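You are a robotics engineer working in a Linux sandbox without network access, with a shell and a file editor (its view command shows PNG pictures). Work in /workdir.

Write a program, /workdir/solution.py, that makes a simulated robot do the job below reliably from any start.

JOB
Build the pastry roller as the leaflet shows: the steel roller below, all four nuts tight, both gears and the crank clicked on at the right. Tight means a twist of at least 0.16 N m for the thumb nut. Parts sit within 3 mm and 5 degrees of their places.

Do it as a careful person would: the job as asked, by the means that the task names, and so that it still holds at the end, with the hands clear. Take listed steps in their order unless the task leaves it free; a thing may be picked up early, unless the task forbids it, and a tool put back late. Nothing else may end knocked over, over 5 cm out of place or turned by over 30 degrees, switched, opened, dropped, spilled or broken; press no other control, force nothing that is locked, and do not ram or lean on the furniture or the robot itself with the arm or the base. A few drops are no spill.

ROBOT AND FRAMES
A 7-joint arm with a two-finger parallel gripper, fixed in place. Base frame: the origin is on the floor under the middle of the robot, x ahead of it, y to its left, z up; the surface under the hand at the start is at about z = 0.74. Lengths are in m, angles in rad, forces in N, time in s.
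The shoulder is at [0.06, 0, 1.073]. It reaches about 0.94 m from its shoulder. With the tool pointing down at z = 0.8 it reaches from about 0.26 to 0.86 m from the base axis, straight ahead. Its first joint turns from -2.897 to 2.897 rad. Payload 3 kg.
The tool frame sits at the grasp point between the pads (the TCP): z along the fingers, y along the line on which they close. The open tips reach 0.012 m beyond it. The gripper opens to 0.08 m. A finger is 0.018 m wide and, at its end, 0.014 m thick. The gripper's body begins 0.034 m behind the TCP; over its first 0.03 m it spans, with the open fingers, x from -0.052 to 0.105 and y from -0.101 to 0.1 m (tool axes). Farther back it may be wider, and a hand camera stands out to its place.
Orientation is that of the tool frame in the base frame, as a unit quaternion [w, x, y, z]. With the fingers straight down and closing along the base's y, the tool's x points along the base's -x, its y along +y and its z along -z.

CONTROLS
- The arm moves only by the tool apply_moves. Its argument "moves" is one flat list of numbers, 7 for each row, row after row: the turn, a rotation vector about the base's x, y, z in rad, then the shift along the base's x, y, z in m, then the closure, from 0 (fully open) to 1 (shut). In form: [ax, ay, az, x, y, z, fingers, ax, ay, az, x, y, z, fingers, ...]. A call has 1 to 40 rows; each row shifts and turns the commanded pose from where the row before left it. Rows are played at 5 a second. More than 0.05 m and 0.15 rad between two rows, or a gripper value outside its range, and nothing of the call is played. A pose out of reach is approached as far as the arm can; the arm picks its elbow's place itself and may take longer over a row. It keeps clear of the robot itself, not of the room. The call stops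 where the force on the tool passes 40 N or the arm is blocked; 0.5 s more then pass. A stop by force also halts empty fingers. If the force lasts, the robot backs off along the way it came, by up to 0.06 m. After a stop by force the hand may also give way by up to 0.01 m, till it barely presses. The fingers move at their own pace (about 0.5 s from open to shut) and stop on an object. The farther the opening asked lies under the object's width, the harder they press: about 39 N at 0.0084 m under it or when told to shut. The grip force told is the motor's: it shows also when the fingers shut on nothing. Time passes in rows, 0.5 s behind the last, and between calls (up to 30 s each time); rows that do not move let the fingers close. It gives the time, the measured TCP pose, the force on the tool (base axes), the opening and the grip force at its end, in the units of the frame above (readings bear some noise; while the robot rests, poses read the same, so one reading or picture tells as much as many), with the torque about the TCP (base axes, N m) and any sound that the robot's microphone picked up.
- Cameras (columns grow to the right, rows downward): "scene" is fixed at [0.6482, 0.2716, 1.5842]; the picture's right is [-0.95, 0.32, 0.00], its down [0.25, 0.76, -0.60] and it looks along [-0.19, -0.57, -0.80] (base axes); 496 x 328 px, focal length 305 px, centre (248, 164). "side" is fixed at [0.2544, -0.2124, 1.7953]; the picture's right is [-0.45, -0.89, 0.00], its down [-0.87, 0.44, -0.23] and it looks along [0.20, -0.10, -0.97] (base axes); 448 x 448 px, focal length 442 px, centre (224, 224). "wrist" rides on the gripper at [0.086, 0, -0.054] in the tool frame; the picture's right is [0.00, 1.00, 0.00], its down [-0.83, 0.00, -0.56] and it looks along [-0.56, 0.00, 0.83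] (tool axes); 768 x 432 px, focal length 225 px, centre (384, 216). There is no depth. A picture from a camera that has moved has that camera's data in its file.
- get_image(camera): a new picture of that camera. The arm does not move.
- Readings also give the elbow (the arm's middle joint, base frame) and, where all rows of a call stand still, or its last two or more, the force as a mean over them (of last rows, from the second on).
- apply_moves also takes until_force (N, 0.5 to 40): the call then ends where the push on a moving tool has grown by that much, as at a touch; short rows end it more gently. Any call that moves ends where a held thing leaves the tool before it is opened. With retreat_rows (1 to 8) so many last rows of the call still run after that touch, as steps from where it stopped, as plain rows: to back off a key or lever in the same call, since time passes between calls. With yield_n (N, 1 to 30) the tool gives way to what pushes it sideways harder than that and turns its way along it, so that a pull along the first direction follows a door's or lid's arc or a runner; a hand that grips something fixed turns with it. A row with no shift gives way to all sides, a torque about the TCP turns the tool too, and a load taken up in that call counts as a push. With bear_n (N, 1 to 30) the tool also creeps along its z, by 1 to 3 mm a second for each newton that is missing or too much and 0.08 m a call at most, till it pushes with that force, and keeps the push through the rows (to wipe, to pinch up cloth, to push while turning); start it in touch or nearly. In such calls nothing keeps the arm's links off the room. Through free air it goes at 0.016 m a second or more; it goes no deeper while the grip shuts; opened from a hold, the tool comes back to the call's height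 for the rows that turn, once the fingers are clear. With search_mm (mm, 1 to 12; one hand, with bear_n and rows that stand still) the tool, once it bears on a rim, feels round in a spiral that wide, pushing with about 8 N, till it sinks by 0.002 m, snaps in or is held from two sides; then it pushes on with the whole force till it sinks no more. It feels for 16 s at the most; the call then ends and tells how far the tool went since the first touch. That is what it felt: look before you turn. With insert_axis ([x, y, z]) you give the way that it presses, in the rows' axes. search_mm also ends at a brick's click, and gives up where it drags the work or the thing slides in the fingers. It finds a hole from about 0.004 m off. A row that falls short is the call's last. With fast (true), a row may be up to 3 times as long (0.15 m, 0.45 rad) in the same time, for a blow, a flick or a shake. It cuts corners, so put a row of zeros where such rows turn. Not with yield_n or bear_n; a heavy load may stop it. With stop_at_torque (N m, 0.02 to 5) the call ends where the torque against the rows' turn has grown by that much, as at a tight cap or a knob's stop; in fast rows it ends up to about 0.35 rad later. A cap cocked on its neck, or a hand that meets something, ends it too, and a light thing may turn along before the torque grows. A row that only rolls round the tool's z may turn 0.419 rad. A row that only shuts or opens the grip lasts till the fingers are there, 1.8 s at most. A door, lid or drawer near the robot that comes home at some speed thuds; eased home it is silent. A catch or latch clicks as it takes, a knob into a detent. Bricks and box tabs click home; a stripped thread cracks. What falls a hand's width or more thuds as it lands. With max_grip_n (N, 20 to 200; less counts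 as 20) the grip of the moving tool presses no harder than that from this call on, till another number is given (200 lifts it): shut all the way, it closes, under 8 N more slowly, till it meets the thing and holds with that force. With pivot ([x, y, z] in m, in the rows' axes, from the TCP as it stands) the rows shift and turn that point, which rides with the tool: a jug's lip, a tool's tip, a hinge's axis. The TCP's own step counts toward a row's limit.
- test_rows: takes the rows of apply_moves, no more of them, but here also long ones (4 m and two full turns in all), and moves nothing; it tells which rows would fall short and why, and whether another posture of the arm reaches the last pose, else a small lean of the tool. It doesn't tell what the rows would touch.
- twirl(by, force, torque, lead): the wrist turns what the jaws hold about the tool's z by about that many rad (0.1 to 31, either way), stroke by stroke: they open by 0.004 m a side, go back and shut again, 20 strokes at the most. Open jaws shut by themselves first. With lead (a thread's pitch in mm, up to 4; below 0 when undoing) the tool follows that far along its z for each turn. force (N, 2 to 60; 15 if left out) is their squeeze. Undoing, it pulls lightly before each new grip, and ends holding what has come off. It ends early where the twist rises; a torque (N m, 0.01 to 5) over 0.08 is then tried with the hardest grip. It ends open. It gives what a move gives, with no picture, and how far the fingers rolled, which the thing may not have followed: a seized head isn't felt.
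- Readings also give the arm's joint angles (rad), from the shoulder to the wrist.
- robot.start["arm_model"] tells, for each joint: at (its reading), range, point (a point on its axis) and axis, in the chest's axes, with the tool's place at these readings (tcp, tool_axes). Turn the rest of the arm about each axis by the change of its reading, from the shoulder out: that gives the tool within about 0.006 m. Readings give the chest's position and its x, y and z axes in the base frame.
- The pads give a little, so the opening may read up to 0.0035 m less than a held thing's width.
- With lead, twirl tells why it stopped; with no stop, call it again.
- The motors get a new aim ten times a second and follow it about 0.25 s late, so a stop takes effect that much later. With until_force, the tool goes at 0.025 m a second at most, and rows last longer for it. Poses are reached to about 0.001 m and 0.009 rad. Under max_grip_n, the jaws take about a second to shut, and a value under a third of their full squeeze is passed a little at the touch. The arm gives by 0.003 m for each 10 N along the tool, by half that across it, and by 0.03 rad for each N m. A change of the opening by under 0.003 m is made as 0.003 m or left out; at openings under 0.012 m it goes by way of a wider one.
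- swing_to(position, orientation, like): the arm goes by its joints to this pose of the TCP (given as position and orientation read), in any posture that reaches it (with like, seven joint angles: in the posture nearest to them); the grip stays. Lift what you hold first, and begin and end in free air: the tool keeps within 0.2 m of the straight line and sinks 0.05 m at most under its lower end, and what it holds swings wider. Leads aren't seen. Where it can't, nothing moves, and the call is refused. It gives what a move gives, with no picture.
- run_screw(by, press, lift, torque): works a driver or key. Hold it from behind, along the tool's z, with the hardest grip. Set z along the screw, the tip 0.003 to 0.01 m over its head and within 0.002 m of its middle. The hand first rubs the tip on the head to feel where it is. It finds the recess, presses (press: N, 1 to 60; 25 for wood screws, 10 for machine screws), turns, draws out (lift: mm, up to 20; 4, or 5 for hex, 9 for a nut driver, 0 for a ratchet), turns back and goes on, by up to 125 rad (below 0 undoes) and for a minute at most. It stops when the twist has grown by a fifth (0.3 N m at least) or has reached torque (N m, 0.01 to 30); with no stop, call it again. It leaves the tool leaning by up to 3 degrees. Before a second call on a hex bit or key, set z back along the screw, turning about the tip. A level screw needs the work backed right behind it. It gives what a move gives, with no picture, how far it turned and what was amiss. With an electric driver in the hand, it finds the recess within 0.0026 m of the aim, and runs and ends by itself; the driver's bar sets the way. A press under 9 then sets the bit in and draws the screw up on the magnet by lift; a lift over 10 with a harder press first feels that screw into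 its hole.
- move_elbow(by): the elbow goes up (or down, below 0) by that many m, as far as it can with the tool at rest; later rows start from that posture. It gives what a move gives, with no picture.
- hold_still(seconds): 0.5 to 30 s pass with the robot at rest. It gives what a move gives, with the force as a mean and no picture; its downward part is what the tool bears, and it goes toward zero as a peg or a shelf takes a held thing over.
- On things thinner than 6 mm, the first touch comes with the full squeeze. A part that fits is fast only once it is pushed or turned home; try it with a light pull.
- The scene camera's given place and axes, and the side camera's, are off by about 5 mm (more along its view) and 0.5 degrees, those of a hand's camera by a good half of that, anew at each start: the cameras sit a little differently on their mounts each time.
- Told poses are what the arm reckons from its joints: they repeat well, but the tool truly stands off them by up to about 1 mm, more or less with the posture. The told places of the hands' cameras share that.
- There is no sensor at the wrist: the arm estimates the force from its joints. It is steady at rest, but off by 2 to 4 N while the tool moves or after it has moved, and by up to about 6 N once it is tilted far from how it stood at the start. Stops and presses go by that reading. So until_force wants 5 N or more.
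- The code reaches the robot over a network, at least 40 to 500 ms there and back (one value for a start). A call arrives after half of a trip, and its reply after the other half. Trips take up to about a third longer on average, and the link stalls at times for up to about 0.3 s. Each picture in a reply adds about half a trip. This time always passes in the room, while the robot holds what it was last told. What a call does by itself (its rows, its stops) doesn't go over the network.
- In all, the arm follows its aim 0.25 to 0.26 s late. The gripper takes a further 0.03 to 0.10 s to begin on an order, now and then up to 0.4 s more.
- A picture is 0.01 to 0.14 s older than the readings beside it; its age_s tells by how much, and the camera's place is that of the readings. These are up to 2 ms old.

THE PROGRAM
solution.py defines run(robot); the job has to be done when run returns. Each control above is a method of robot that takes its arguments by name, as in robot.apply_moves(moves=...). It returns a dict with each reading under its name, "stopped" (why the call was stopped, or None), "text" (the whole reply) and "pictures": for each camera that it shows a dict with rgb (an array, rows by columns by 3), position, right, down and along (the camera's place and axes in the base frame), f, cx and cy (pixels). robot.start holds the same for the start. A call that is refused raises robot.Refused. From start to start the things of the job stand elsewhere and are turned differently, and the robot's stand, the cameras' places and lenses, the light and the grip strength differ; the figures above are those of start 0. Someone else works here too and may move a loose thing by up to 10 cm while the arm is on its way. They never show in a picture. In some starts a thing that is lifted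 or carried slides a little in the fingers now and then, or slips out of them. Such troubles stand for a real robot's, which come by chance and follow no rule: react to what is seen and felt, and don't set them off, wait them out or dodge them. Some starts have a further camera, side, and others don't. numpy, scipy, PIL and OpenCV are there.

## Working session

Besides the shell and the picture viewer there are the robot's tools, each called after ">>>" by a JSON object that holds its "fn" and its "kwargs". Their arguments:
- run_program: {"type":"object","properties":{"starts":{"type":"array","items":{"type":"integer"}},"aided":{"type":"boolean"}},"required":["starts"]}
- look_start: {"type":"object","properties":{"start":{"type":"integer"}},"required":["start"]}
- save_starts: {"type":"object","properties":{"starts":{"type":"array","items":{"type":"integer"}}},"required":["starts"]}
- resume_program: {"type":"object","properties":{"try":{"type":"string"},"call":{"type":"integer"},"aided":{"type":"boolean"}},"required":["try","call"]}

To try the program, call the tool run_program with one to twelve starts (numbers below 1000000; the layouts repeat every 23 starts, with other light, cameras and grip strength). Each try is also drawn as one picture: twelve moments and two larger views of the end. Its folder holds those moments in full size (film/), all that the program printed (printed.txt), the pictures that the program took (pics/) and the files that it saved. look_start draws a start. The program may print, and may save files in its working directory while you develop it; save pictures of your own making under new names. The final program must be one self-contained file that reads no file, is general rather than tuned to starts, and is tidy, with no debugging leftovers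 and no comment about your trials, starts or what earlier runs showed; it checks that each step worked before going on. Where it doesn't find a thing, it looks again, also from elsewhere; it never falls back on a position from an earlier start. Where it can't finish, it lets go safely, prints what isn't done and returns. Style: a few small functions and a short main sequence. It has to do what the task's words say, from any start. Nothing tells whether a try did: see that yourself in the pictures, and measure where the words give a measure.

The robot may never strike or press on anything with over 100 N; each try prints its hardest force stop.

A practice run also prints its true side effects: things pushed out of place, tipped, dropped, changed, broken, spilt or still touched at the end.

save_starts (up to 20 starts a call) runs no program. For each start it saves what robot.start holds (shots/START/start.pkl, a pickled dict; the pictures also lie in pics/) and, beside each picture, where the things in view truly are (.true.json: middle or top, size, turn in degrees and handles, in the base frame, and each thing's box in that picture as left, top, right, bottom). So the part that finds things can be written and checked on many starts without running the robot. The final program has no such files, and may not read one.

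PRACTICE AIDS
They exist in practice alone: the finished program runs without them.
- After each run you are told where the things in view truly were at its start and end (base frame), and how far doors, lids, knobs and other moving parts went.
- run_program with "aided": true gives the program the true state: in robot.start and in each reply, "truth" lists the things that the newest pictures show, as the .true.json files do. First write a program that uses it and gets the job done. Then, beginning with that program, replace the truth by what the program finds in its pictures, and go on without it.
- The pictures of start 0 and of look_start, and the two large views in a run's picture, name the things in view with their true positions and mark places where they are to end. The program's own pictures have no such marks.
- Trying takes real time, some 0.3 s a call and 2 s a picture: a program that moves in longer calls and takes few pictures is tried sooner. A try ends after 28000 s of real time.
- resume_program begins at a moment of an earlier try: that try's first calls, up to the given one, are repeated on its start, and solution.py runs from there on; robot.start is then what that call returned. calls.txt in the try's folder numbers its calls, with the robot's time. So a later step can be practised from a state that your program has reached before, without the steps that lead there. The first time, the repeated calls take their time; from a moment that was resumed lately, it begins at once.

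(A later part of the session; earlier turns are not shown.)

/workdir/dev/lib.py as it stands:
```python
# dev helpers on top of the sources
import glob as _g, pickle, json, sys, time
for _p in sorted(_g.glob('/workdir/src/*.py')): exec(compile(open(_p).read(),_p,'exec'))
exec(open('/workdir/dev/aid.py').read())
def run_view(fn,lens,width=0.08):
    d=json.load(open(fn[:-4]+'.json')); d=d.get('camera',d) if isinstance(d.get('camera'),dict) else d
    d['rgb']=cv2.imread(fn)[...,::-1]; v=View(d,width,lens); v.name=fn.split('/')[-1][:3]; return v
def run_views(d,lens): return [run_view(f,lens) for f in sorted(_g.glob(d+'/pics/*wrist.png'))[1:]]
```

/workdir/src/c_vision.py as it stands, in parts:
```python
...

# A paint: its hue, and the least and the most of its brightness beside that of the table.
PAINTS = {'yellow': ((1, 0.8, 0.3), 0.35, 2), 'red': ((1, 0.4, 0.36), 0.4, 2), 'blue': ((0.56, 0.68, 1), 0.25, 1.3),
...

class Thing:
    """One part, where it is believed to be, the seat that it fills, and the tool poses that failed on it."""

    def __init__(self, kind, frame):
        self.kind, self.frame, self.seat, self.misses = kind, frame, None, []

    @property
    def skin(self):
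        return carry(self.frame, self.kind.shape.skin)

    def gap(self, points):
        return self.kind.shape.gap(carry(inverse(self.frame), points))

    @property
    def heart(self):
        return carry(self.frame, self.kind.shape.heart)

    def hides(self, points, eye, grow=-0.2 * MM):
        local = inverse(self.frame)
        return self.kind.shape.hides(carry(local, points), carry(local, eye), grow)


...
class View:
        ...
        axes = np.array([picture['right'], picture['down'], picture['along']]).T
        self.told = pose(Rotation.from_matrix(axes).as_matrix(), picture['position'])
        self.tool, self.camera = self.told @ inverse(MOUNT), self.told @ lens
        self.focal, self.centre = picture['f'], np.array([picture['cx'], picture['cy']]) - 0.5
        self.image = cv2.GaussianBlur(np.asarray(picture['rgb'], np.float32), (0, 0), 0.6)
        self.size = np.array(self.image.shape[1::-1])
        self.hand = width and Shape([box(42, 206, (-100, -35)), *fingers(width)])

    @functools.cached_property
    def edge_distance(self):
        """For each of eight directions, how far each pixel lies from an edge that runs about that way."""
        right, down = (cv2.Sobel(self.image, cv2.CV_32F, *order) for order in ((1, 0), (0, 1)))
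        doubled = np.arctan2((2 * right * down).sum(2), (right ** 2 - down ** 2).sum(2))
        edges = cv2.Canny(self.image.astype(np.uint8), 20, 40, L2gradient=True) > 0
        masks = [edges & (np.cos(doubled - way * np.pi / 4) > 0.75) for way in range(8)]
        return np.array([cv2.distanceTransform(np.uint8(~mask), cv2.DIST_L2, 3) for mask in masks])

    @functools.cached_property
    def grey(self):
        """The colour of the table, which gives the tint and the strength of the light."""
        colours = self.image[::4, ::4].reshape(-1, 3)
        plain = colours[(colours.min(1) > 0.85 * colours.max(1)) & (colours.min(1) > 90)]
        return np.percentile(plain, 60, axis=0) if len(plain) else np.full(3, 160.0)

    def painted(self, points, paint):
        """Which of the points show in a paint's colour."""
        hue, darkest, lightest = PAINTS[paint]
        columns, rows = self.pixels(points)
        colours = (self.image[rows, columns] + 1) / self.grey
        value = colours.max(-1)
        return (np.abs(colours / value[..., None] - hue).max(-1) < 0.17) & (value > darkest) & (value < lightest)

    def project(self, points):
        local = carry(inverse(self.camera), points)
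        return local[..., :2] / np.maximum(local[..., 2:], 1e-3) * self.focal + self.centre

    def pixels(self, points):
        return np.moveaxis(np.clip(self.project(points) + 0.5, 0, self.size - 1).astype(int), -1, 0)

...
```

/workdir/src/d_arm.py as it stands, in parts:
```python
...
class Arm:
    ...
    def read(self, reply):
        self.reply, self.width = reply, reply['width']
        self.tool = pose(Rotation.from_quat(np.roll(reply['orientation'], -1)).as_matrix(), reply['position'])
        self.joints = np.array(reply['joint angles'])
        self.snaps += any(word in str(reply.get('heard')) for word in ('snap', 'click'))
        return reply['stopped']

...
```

View /workdir/tmp/a.png

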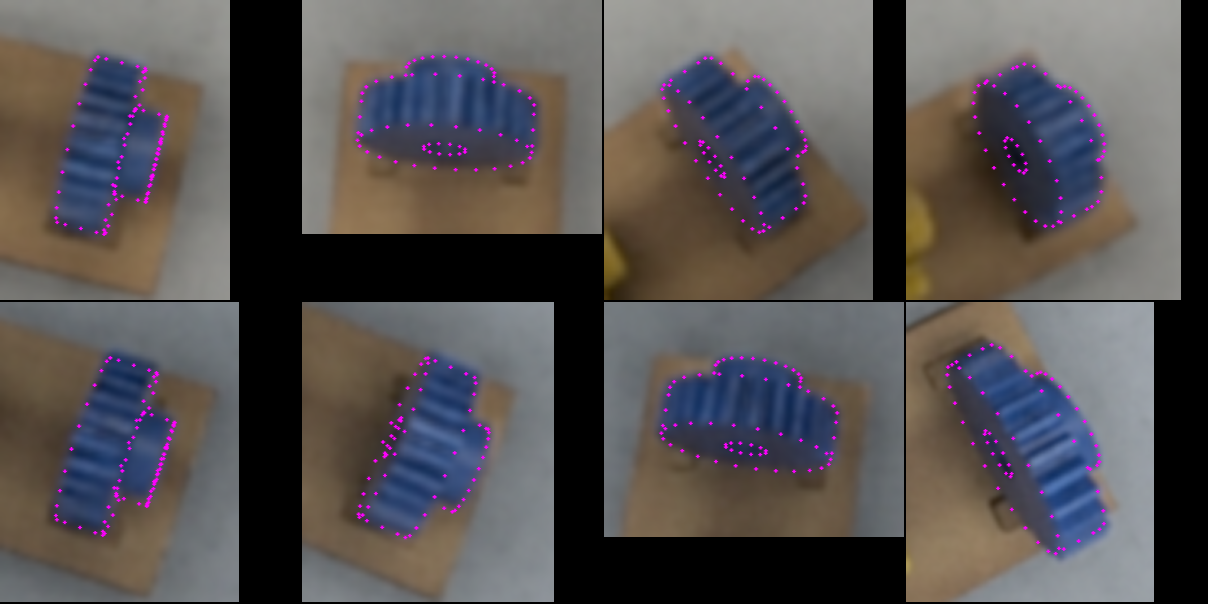

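```bash
cd /workdir; python3 - <<'EOF'
p='src/c_vision.py'; s=open(p).read()
a=s.index('# A paint: its hue'); b=s.index('class Thing')
s=s[:a]+'''# A paint: the ranges of its hue in degrees, of its saturation, and of its brightness beside that of the table.
PAINTS = {'red': ((-20, 14), (0.3, 1), (0.3, 9)), 'brown': ((5, 33), (0.15, 0.85), (0.15, 1.1)),
          'wood': ((18, 44), (0.2, 0.85), (0.3, 9)), 'yellow': ((35, 62), (0.3, 1), (0.25, 9)),
          'teal': ((145, 195), (0.18, 1), (0.2, 9)), 'blue': ((200, 260), (0.15, 1), (0.15, 9)),
          'black': ((-30, 330), (0, 0.25), (0, 0.58)), 'white': ((-30, 330), (0, 0.2), (0.42, 9)),
          'steel': ((-30, 330), (0, 0.2), (0.35, 9)), 'cream': ((-30, 330), (0, 0.25), (0.6, 9))}


'''+s[b:]
a=s.index('    @functools.cached_property\n    def grey'); b=s.index('    def project(')
s=s[:a]+'''    @functools.cached_property
    def colours(self):
        """Hue, saturation and brightness, with the grey of the table taken as white."""
        samples = self.image[::4, ::4].reshape(-1, 3)
        greys = samples[(samples.min(1) > 0.85 * samples.max(1)) & (samples.min(1) > 90)]
        grey = np.percentile(greys, 60, axis=0) if len(greys) else 160
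        colours = cv2.cvtColor(np.float32((self.image + 1) / grey), cv2.COLOR_RGB2HSV)
        colours[..., 0] = (colours[..., 0] + 30) % 360 - 30
        return colours

    def painted(self, points, paint):
        """Which of the points show in a paint's colour."""
        (low, high), (columns, rows) = np.transpose(PAINTS[paint]), self.pixels(points)
        return ((self.colours[rows, columns] >= low) & (self.colours[rows, columns] <= high)).all(-1)

'''+s[b:]
open(p,'w').write(s)
EOF
sed -i 's/^FEED.rests.append.*//' tmp/t10.py; export OMP_NUM_THREADS=1; python3 tmp/t10.py 0 5 > tmp/o1 & python3 tmp/t10.py 5 10 > tmp/o2; wait; cat tmp/o1 tmp/o2 | sed 's/bearin/cover/; s/  / /g'
```

```text
ns/008_start0: bottom 89/20 double 84/35 cover 81/12 steel 61/28f47 wooden 69/12f61 feed t 68/34 cross 85/43 thumb 74/34 yellow 67/29 blue g 71/8f41 crank 61/30 holder 64/32 20s
ns/008_start1: bottom 89/15 double 80/51 cover 77/18 steel 68/39f55 wooden 70/13f62 feed t 42/33!366 cross 86/48 thumb 74/40 yellow 71/33 blue g 66/30f44 crank 61/28 holder 37/34 19s
s/017_start10: bottom 88/28 double 91/43 cover 86/8 steel 76/44f62 wooden 80/17f69 feed t 81/30 cross 85/24 thumb 88/43 yellow 70/46f45 blue g 75/24f42 crank 24/23 holder 47/37 19s
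s/017_start12: bottom 92/39 double 93/43 cover 92/12 steel 82/42f68 wooden 87/26f77 feed t 79/36 cross 94/25 thumb 82/37 yellow 77/29f52 blue g 82/9f42 crank 75/47 holder 80/48 17s
s/017_start14: bottom 94/17 double 88/44 cover 89/33 steel 78/36f70 wooden 80/29f71 feed t 40/36!52 cross 89/60 thumb 87/36 yellow 85/43f55 blue g 76/10f45 crank 72/43 holder 74/42 17s
s/017_start16: bottom 95/49 double 86/36 cover 92/13 steel 73/40f64 wooden 82/25f75 feed t 72/32 cross 89/61 thumb 82/24 yellow 78/45 blue g 83/34f55 crank 73/50 holder 34/28 19s
ns/017_start2: bottom 92/14 double 89/38 cover 39/12!212 steel 69/40f64 wooden 86/41f75 feed t 39/38!45 cross 88/28 thumb 81/39 yellow 75/34f50 blue g 59/3f34 crank 71/44 holder 78/39 18s
ns/017_start4: bottom 81/14 double 84/37 cover 91/20 steel 55/41f48 wooden 71/23f65 feed t 77/35 cross 90/47 thumb 33/26!98 yellow 73/47 blue g 83/38f52 crank 67/36 holder 59/38 20s
ns/017_start5: bottom 92/36 double 91/45 cover 98/29 steel 83/38f72 wooden 81/26f75 feed t 48/31!536 cross 91/59 thumb 84/42 yellow 82/53f53 blue g 84/23f60 crank 76/42 holder 80/41 17s
ns/017_start9: bottom 93/13 double 83/51 cover 95/13 steel 68/37f61 wooden 81/30f72 feed t 74/46!41 cross 68/60!9 thumb 77/35 yellow 73/44f38 blue g 83/3f45 crank 71/38 holder 74/47 17s
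```

```bash
cd /workdir; export OMP_NUM_THREADS=1; python3 dev/rehearse.py runs/023_start23/state_survey.pkl runs/023_start1/state_survey.pkl > tmp/o1 2>&1 & python3 dev/rehearse.py runs/023_start2/state_survey.pkl runs/023_start32/state_survey.pkl > tmp/o2 2>&1; wait; cat tmp/o1 tmp/o2
```

```text
Still running in the background as job /tmp/bash_jobs.1000/6330a2c97771 (pid 3783).
```

```bash
cd /workdir; cat tmp/o1 tmp/o2; ps aux | grep rehearse | head; ls /tmp/bash_jobs.1000/6330a2c97771; cat /tmp/bash_jobs.1000/6330a2c97771/rc
```

```text
start23 1.4 6.4 1.3 [woode 2.0] 0.8 1.6 2.0 1.3 0.8 0.8 1.2 1.5 0.3 0.5 1.0 1.0 blue :MISSING 2.7 crank:NONE 47s
start1 3.5 7.4 1.1 [woode 1.5] feed :NONE 2.0 2.7 1.1 0.9 2.6 1.0 1.0 0.3 0.4 0.8 1.2 blue :MISSING 2.7 crank:NONE 67s
start2 2.0 2.8 2.9 4.4 8.3 doubl:NONE [cross 2.4] [thumb 4.9] [thumb 1.7] [cross 3.1] woode:NONE 1.4 beari:NONE 2.2 3.3 1.0 1.0 2.4 2.4 3.6 3.9 crank:NONE 690s
start32 2.4 2.3 2.3 3.7 1.3 1.2 2.4 1.3 2.0 1.7 1.5 0.6 2.1 1.5 4.7 2.6 2.7 crank:NONE 85s
agent     3808  0.0  0.0   4320  2652 ?        S    17:31   0:00 grep rehearse
pid
rc
stderr
stdout
waiter
0
```

```bash
cd /workdir; ls; ls src dev; wc -l src/*.py
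```

```text
__pycache__
dev
pics
runs
shots
solution.py
src
start0
tmp
dev:
aid.py
build.py
data.py
lib.py
m1.py
m2.py
m3.py
m4.py
meas.py
mk.sh
rec.py
rehearse.py
sheet.py
t_survey.py
t_survey2.py
x1.py
x2.py
x3.py
x4.py
x5.py
x6.py
x7.py
x_common.py
x_res.py

src:
a_geometry.py
b_parts.py
c_vision.py
c_vision2.py
d_arm.py
e_room.py
e_search.py
f_plan.py
  176 src/a_geometry.py
  144 src/b_parts.py
  160 src/c_vision.py
  121 src/c_vision2.py
  132 src/d_arm.py
  117 src/e_room.py
  149 src/e_search.py
  200 src/f_plan.py
 1199 total
```

```bash
cd /workdir; cat src/a_geometry.py src/b_parts.py
```

```text
"""Builds the pastry roller: finds each part by its edges, plans a grip, fits it, checks it."""
import collections
import functools
import itertools

import cv2
import numpy as np
from scipy.spatial.distance import cdist
from scipy.spatial.transform import Rotation

MM = 0.001
X, Y, Z = np.eye(3)


# ---------------------------------------------------------------- poses

def pose(rotation=np.eye(3), position=(0, 0, 0)):
    result = np.eye(4)
    result[:3, :3], result[:3, 3] = rotation, position
    return result


def shift(vector):
    return pose(position=vector)


def at(x=0, y=0, z=0):
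    """A shift given in mm."""
    return shift(np.array([x, y, z]) * MM)


def turn(axis, degrees):
    return pose(Rotation.from_rotvec(np.radians(degrees) * np.asarray(axis, float)).as_matrix())


def inverse(frame):
    return pose(frame[:3, :3].T, -frame[:3, :3].T @ frame[:3, 3])


def carry(frame, points):
    return points @ frame[:3, :3].T + frame[:3, 3]


def unit(vectors):
    return vectors / np.maximum(np.linalg.norm(vectors, axis=-1, keepdims=True), 1e-12)


def twist(start, end):
    """The turn and the shift, in the outer axes, that lead from one pose to another."""
    rotation = Rotation.from_matrix(end[:3, :3] @ start[:3, :3].T).as_rotvec()
    return np.r_[rotation, end[:3, 3] - start[:3, 3]]


def twisted(frame, step):
    return pose(Rotation.from_rotvec(step[:3]).as_matrix() @ frame[:3, :3], frame[:3, 3] + step[3:])


def apart(first, second):
    """Distance in metres and angle in degrees between two poses."""
    step = twist(first, second)
    return np.linalg.norm(step[3:]), np.degrees(np.linalg.norm(step[:3]))


# ---------------------------------------------------------------- shapes (sizes in mm)

def box(x, y, z):
    """A solid from three spans; a single number is a width about zero."""
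    spans = np.array([(-s / 2, s / 2) if np.isscalar(s) else s for s in (x, y, z)]) * MM
    return spans.min(1), spans.max(1), -1


def rod(axis, span, diameter, at=(0, 0, 0)):
    spans = [span if i == axis else (at[i] - diameter / 2, at[i] + diameter / 2) for i in range(3)]
    return (*box(*spans)[:2], axis)


def line(start, end, spacing=4 * MM):
    count = int(np.clip(round(np.linalg.norm(end - start) / spacing), 2, 24))
    points = start + np.outer((np.arange(count) + 0.5) / count, end - start)
    return np.c_[points, np.tile(unit(end - start), (count, 1))]


def ring(axis, centre, radius):
    count = 12 if radius < 7 * MM else 24
    angle = (np.arange(count)[:, None] + 0.5) * 2 * np.pi / count
    u, v = np.eye(3)[(axis + 1) % 3], np.eye(3)[(axis + 2) % 3]
    return np.c_[centre + radius * (np.cos(angle) * u + np.sin(angle) * v), np.cos(angle) * v - np.sin(angle) * u]


def hole(axis, centre, diameter):
    return ring(axis, np.array(centre) * MM, diameter / 2 * MM)


def solid_edges(low, high, axis):
    if axis >= 0:
        radius = (high - low)[axis - 1] / 2
        ends = [np.where(np.arange(3) == axis, end, (low + high) / 2) for end in (low, high)]
        return [ring(axis, end, radius) for end in ends]
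    corners = [np.where(bits, high, low) for bits in itertools.product((0, 1), repeat=3)]
    return [line(corners[i], corners[i + d]) for d in (1, 2, 4) for i in range(8) if not i & d]


def solid_skin(low, high, axis):
    spacing = max(5 * MM, np.max(high - low) / 40)
    ticks = [np.linspace(a, b, int((b - a) / spacing) + 2 + (axis not in (-1, i))) for i, (a, b) in enumerate(zip(low, high))]
    points = np.stack(np.meshgrid(*ticks), -1).reshape(-1, 3)
    points = points[((points == low) | (points == high)).any(1)]
    if axis >= 0:
        out = (points - (low + high) / 2) * (np.arange(3) != axis)
        points += unit(out) * np.abs(out).max(1, keepdims=True) - out
    return points


class Shape:
    """Boxes and rods along the axes of a part's own frame, with the edges that they show."""

    def __init__(self, solids, marks=(), plain=()):
        self.low, self.high, self.axis = (np.array(column) for column in zip(*solids, *plain))
        self.edges = np.vstack([edge for solid in solids for edge in solid_edges(*solid)] + list(marks))
        self.rods = [solid for solid in solids if solid[2] >= 0]
        self.solids, self.heart = [*solids, *plain], (self.low[0] + self.high[0]) / 2
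        self.corners = np.vstack([np.where(bits, self.high, self.low) for bits in itertools.product((0, 1), repeat=3)])

    def skin(self):
        return np.vstack([solid_skin(*solid) for solid in self.solids])

    def lying(self, rotation):
        """The pose in which the shape, turned so, touches the floor of its frame."""
        return shift(-carry(rotation, self.skin)[:, 2].min() * Z) @ rotation

    def gap(self, points):
        """The distance of the nearest point from the shape, up to 4 cm; below zero if it lies within."""
        points = points[((points > self.low.min(0) - 0.04) & (points < self.high.max(0) + 0.04)).all(1)]
        middle, half = points[:, None] - (self.low + self.high) / 2, (self.high - self.low) / 2
        beyond = np.abs(middle) - half
        for i in np.flatnonzero(self.axis >= 0):
            axis = self.axis[i]
            beyond[:, i, axis - 1] = np.hypot(middle[:, i, axis - 1], middle[:, i, axis - 2]) - half[i, axis - 1]
            beyond[:, i, axis - 2] = -1
        return np.min(np.linalg.norm(np.maximum(beyond, 0), axis=2) + np.minimum(beyond.max(2), 0), initial=0.04)

    def hides(self, points, eye, grow=-0.2 * MM):
        """Which of the points lie in or behind the shape, as seen from the eye."""
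        ray = eye - points
        ray = np.where(np.abs(ray) < 1e-9, 1e-9, ray)[:, None]
        first = (self.low - grow - points[:, None]) / ray
        second = (self.high + grow - points[:, None]) / ray
        near = np.maximum(np.minimum(first, second).max(2), 0)
        far = np.minimum(np.maximum(first, second).min(2), 1)
        for i in np.flatnonzero(self.axis >= 0):
            across = np.arange(3) != self.axis[i]
            start, way = (points - (self.low[i] + self.high[i]) / 2)[:, across], ray[:, 0, across]
            radius = (self.high[i] - self.low[i])[across][0] / 2 + grow
            square = (way ** 2).sum(1)
            middle = -(start * way).sum(1) / square
            half = np.sqrt(np.maximum(middle ** 2 - ((start ** 2).sum(1) - radius ** 2) / square, 0))
            near[:, i], far[:, i] = np.maximum(near[:, i], middle - half), np.minimum(far[:, i], middle + half)
        return (far > near).any(1)

    def contours(self, eye):
        """Points and directions of all edges, with the outlines that the rods show to the eye."""
        edges = [self.edges]
        for low, high, axis in self.rods:
            along, radius = np.eye(3)[axis], (high - low)[axis - 1] / 2
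            centre, half = (low + high) / 2, along * (high - low) / 2
            sight = (eye - centre) * (1 - along)
            cosine = min(radius / max(np.linalg.norm(sight), 1e-9), 1)
            for sign in (1, -1):
                out = cosine * unit(sight) + sign * np.sqrt(1 - cosine ** 2) * np.cross(along, unit(sight))
                edges.append(line(centre + radius * out - half, centre + radius * out + half))
        return np.vstack(edges)

    def outline(self, eye):
        edges = self.contours(eye)
        return edges[~self.hides(edges[:, :3], eye)]


# ---------------------------------------------------------------- the parts (sizes in mm)

POSTS = [(x, y) for x in (-85, 85) for y in (-30, 30)]
POST_TOP = 173 * MM
UPRIGHT, HALF_TURN, UPSIDE_DOWN = np.eye(4), turn(Z, 180), turn(X, 180)
ALL_ROUND = range(-180, 180, 15)
Hold = collections.namedtuple('Hold', 'frame width cost')


def holds(centre, width, closing, approach, tilts=ALL_ROUND, cost=0.0):
    """Tool poses in a part's frame about one closing line, with the hand either way round."""
    ways = [(side * closing, turn(closing, tilt)[:3, :3] @ approach) for tilt in tilts for side in (1, -1)]
    return [Hold(at(*centre) @ pose(np.array([np.cross(y, z), y, z]).T), width * MM, cost) for y, z in ways]


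class Kind:
    """A sort of part, with its shape, its paint, its symmetries (twins, or an axle) and its holds.

    Rests are its poses as it comes with the kit. It can also lie on the bare table, or lean on something.
    """

    def __init__(self, name, shape, paint, rests, lies=(), leans=(), twins=(), axle=None, holds=(), light=False):
        self.name, self.shape, self.paint, self.axle, self.holds, self.light = name, shape, paint, axle, holds, light
        self.twins = np.array([UPRIGHT, *twins] if axle is None else [turn(axle, angle) for angle in ALL_ROUND])
        self.rests, self.lies = rests, [shape.lying(rotation) for rotation in lies]
        self.postures = rests + [frame for frame in self.lies + [shape.lying(rotation) for rotation in leans]
                                 if not any(np.allclose(frame, rest, atol=MM) for rest in rests)]

    def alike(self, first, second):
        """Whether the part looks the same when turned as in either pose."""
        return np.abs((first @ self.twins - second)[:, :3, :3]).max((1, 2)).min() < 0.01


def block(name, height, paint, grooves):
    top = height / 2
    marks = [hole(2, (0, y, z), 9.2) for y in (-30, 30) for z in (-top, top)]
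    for side in grooves:
        marks += [line(np.array([-8, y, side * top]) * MM, np.array([8, y, side * top]) * MM) for y in (-6.3, 6.3)]
        arcs = np.vstack([hole(0, (x, 0, side * top), 12.6) for x in (-8, 8)])
        marks.append(arcs[np.abs(arcs[:, 2]) < top * MM])
    shape = Shape([box(16, 84, height)], marks)
    for side in grooves:
        points, along_y = shape.edges[:, :3] / MM, np.abs(shape.edges[:, 4]) > 0.999
        shape.edges = shape.edges[~(along_y & (np.abs(points[:, 1]) < 6.3) & (side * points[:, 2] > top - 0.1))]
    grips = [hold for y in (0, 15, 33) for z in (top - 5, 5 - top) for hold in holds((0, y, z), 16, X, -Z, cost=y / 30)]
    grips += [hold for y in (15, 33) for x in (-8, 8) for hold in holds((x, y, 0), height, Z, -X, cost=1.5)]
    flips = [UPSIDE_DOWN, turn(Y, 180)] if len(grooves) == 2 else []
    lies = [UPRIGHT, turn(Y, 90), turn(X, 90)] + [UPSIDE_DOWN] * (not flips)
    return Kind(name, shape, paint, [at(z=top)], lies, twins=[HALF_TURN] + flips, holds=grips, light=True)


def roller(name, reach, paint):
    shape = Shape([rod(0, 120, 40), rod(0, (60, 76), 18), rod(0, (-76, -60), 18), rod(0, (76, 94), 12),
                   rod(0, (-96, -76), 12), rod(0, (94, reach), 10)])
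    grips = [hold for x in (0, -15, 15) for hold in holds((x, 0, 0), 40, Y, -Z, range(-30, 31, 15), abs(x) / 15)]
    return Kind(name, shape, paint, [at(z=28)], [UPRIGHT], axle=X, holds=grips)


def gear(name, paint):
    shape = Shape([rod(0, 12, 42.5), rod(0, (6, 14), 22)], [hole(0, (x, 0, 0), 10.4) for x in (-6, 14)])
    grips = holds((9.5, 0, 3), 41, Y, -Z, range(45, 76, 5))
    grips += holds((-3, 0, 6), 41, Y, -Z, range(-60, -29, 5), 1) + holds((0, 0, 5), 41, Y, -Z, (-15, 0, 15), 1)
    return Kind(name, shape, paint, [at(z=28)], [UPRIGHT, turn(Y, -90), turn(Y, 90)], axle=X, holds=grips)


def feed_table():
    shape = Shape([box(116, 54, (32, 36)), box(40, 8, (-52, 32)), box((-58, -54.5), 54, (36, 52)),
                   box((54.5, 58), 54, (36, 52))])
    grips = holds((0, 0, 39), 54, Y, -Z, range(-45, 46, 15))
    grips += [hold for y in (-18, 0, 18) for z in (50, 53)
              for hold in holds((56.2, y, z), 3.5, X, -Z, range(-90, 91, 15), z / 30)]
    grips += [hold for z in (-30, 0) for hold in holds((0, 0, z), 40, X, Z, range(-120, 121, 15), 2)]
    tipped = turn(X, 74.7)
    leans = [turn(X, pitch) @ turn(Z, roll) for pitch in (60, 75, 88) for roll in (-14, 0, 14)]
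    return Kind('feed table', shape, 'steel', [at(z=52), at(z=62), shape.lying(tipped)], [tipped, UPSIDE_DOWN], leans,
                [HALF_TURN], holds=grips)


def cross_bar():
    shape = Shape([box(196, 20, 8)], [hole(2, (x, 0, z), 9.3) for x in (-85, 85) for z in (-4, 4)])
    grips = [hold for x in (0, -20, 20) for z in (5, 10)
             for hold in holds((x, 0, z), 20, Y, -Z, range(-45, 46, 15), abs(x) / 20 + z / 10)]
    return Kind('cross bar', shape, 'red', [at(z=16)], [UPRIGHT], twins=[HALF_TURN, UPSIDE_DOWN, turn(Y, 180)],
                holds=grips)


def thumb_nut():
    shape = Shape([rod(2, (-3.5, 8.5), 27.6), rod(2, (-8.5, -3.5), 18)], [hole(2, (0, 0, z), 8.6) for z in (-8.5, 8.5)])
    grips = holds((0, 0, 5.5), 28, Y, -Z, (0,)) + holds((0, 0, 9), 28, Y, -Z, range(-50, 51, 10), 3)
    grips += holds((4, 0, -8), 28, Y, Z, range(-50, -29, 5), 3)
    return Kind('thumb nut', shape, 'black', [at(z=8.5)], [UPRIGHT, turn(Y, 90), UPSIDE_DOWN], axle=Z, holds=grips)


def crank():
    shape = Shape([rod(0, (21, 64), 22, (0, 0, -60)), rod(0, (0, 23), 22), box((15, 20), 13, (-66, -11))],
                  [hole(0, (0, 0, 0), 10)])
    sides = [turn(X, 90), turn(X, -90)]
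    grips = [hold for side in (1, -1) for hold in holds((38, 3 * side, -60), 22, Z, -side * Y, range(-45, 46, 15))]
    return Kind('crank', shape, 'wood', [shape.lying(side) for side in sides], sides, holds=grips)


BASE = Kind('base', Shape(
    [box(216, (-72, 66), (0, 14)), box(52.6, (-63.3, -42.7), (14, 52.5))]
    + [box((x - 9.3, x + 9.3), 87, (14, 62)) for x in (-85, 85)]
    + [rod(2, (62, 172.5), 7.8, (x, y, 0)) for x, y in POSTS],
    solid_edges(*box(41, (-57.5, -48.5), (45, 52.5)))), 'teal', [UPRIGHT])
LEAFLET = Kind('leaflet', Shape([box(420, (0, 2), (0, 300))]), 'cream', [at(z=4) @ turn(X, -30)])
HOLDER = Kind('holder', Shape([box(80, 70, (0, 10)), box(53, 21, (10, 40))], solid_edges(*box(41, 9, (30, 40)))),
              'wood', [UPRIGHT], twins=[HALF_TURN])
BOTTOM, DOUBLE = block('bottom bearing', 22, 'yellow', [1]), block('double bearing', 41.6, 'white', [1, -1])
COVER = block('bearing cover', 24, 'black', [-1])
STEEL, WOODEN = roller('steel roller', 137, 'steel'), roller('wooden roller', 113, 'brown')
YELLOW, BLUE = gear('yellow gear', 'yellow'), gear('blue gear', 'blue')
FEED, BAR, NUT, CRANK = feed_table(), cross_bar(), thumb_nut(), crank()

# The low wooden stands on which some parts come.
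RACK, CRADLE, TRESTLE = (Kind('stand', Shape([box(x, y, (0, 6))]), 'wood', [UPRIGHT])
                         for x, y in ((144, 76), (54, 64), (130, 56)))
STANDS = {STEEL: RACK, WOODEN: RACK, YELLOW: CRADLE, BLUE: CRADLE, BAR: TRESTLE}

# A seat: the part's place on the base, the way in, how far before its place the part meets its guide,
# and how far before its place it may be let go to slide the rest.
Seat = collections.namedtuple('Seat', 'kind frame way entry slide')


def on_posts(kind, x, y, z):
    top, bottom = z * MM + kind.shape.high[:, 2].max(), z * MM + kind.shape.low[:, 2].min()
    return Seat(kind, at(x, y, z), -Z, POST_TOP - bottom, max(POST_TOP - top - 4 * MM, 0))


SEATS = [*(on_posts(BOTTOM, x, 0, 73) for x in (-85, 85)),
         Seat(STEEL, at(z=84), -Z, 10 * MM, 0),
         Seat(FEED, at(0, -53, 66), -Z, 38.5 * MM, 22 * MM),
         *(on_posts(DOUBLE, x, 0, 104.7) for x in (-85, 85)),
         Seat(WOODEN, at(z=125.3), -Z, 10 * MM, 0),
         *(on_posts(COVER, x, 0, 137.3) for x in (-85, 85)),
         *(on_posts(BAR, 0, y, 153.5) for y in (30, -30)),
         *(on_posts(NUT, x, y, 166) for x, y in POSTS),
         Seat(BLUE, at(100, 0, 125.3), -X, 19 * MM, 0),
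         Seat(YELLOW, at(100, 0, 84), -X, 43 * MM, 0),
         Seat(CRANK, at(114, 0, 84), -X, 23 * MM, 0)]
KIT = collections.Counter([seat.kind for seat in SEATS] + [HOLDER])
```

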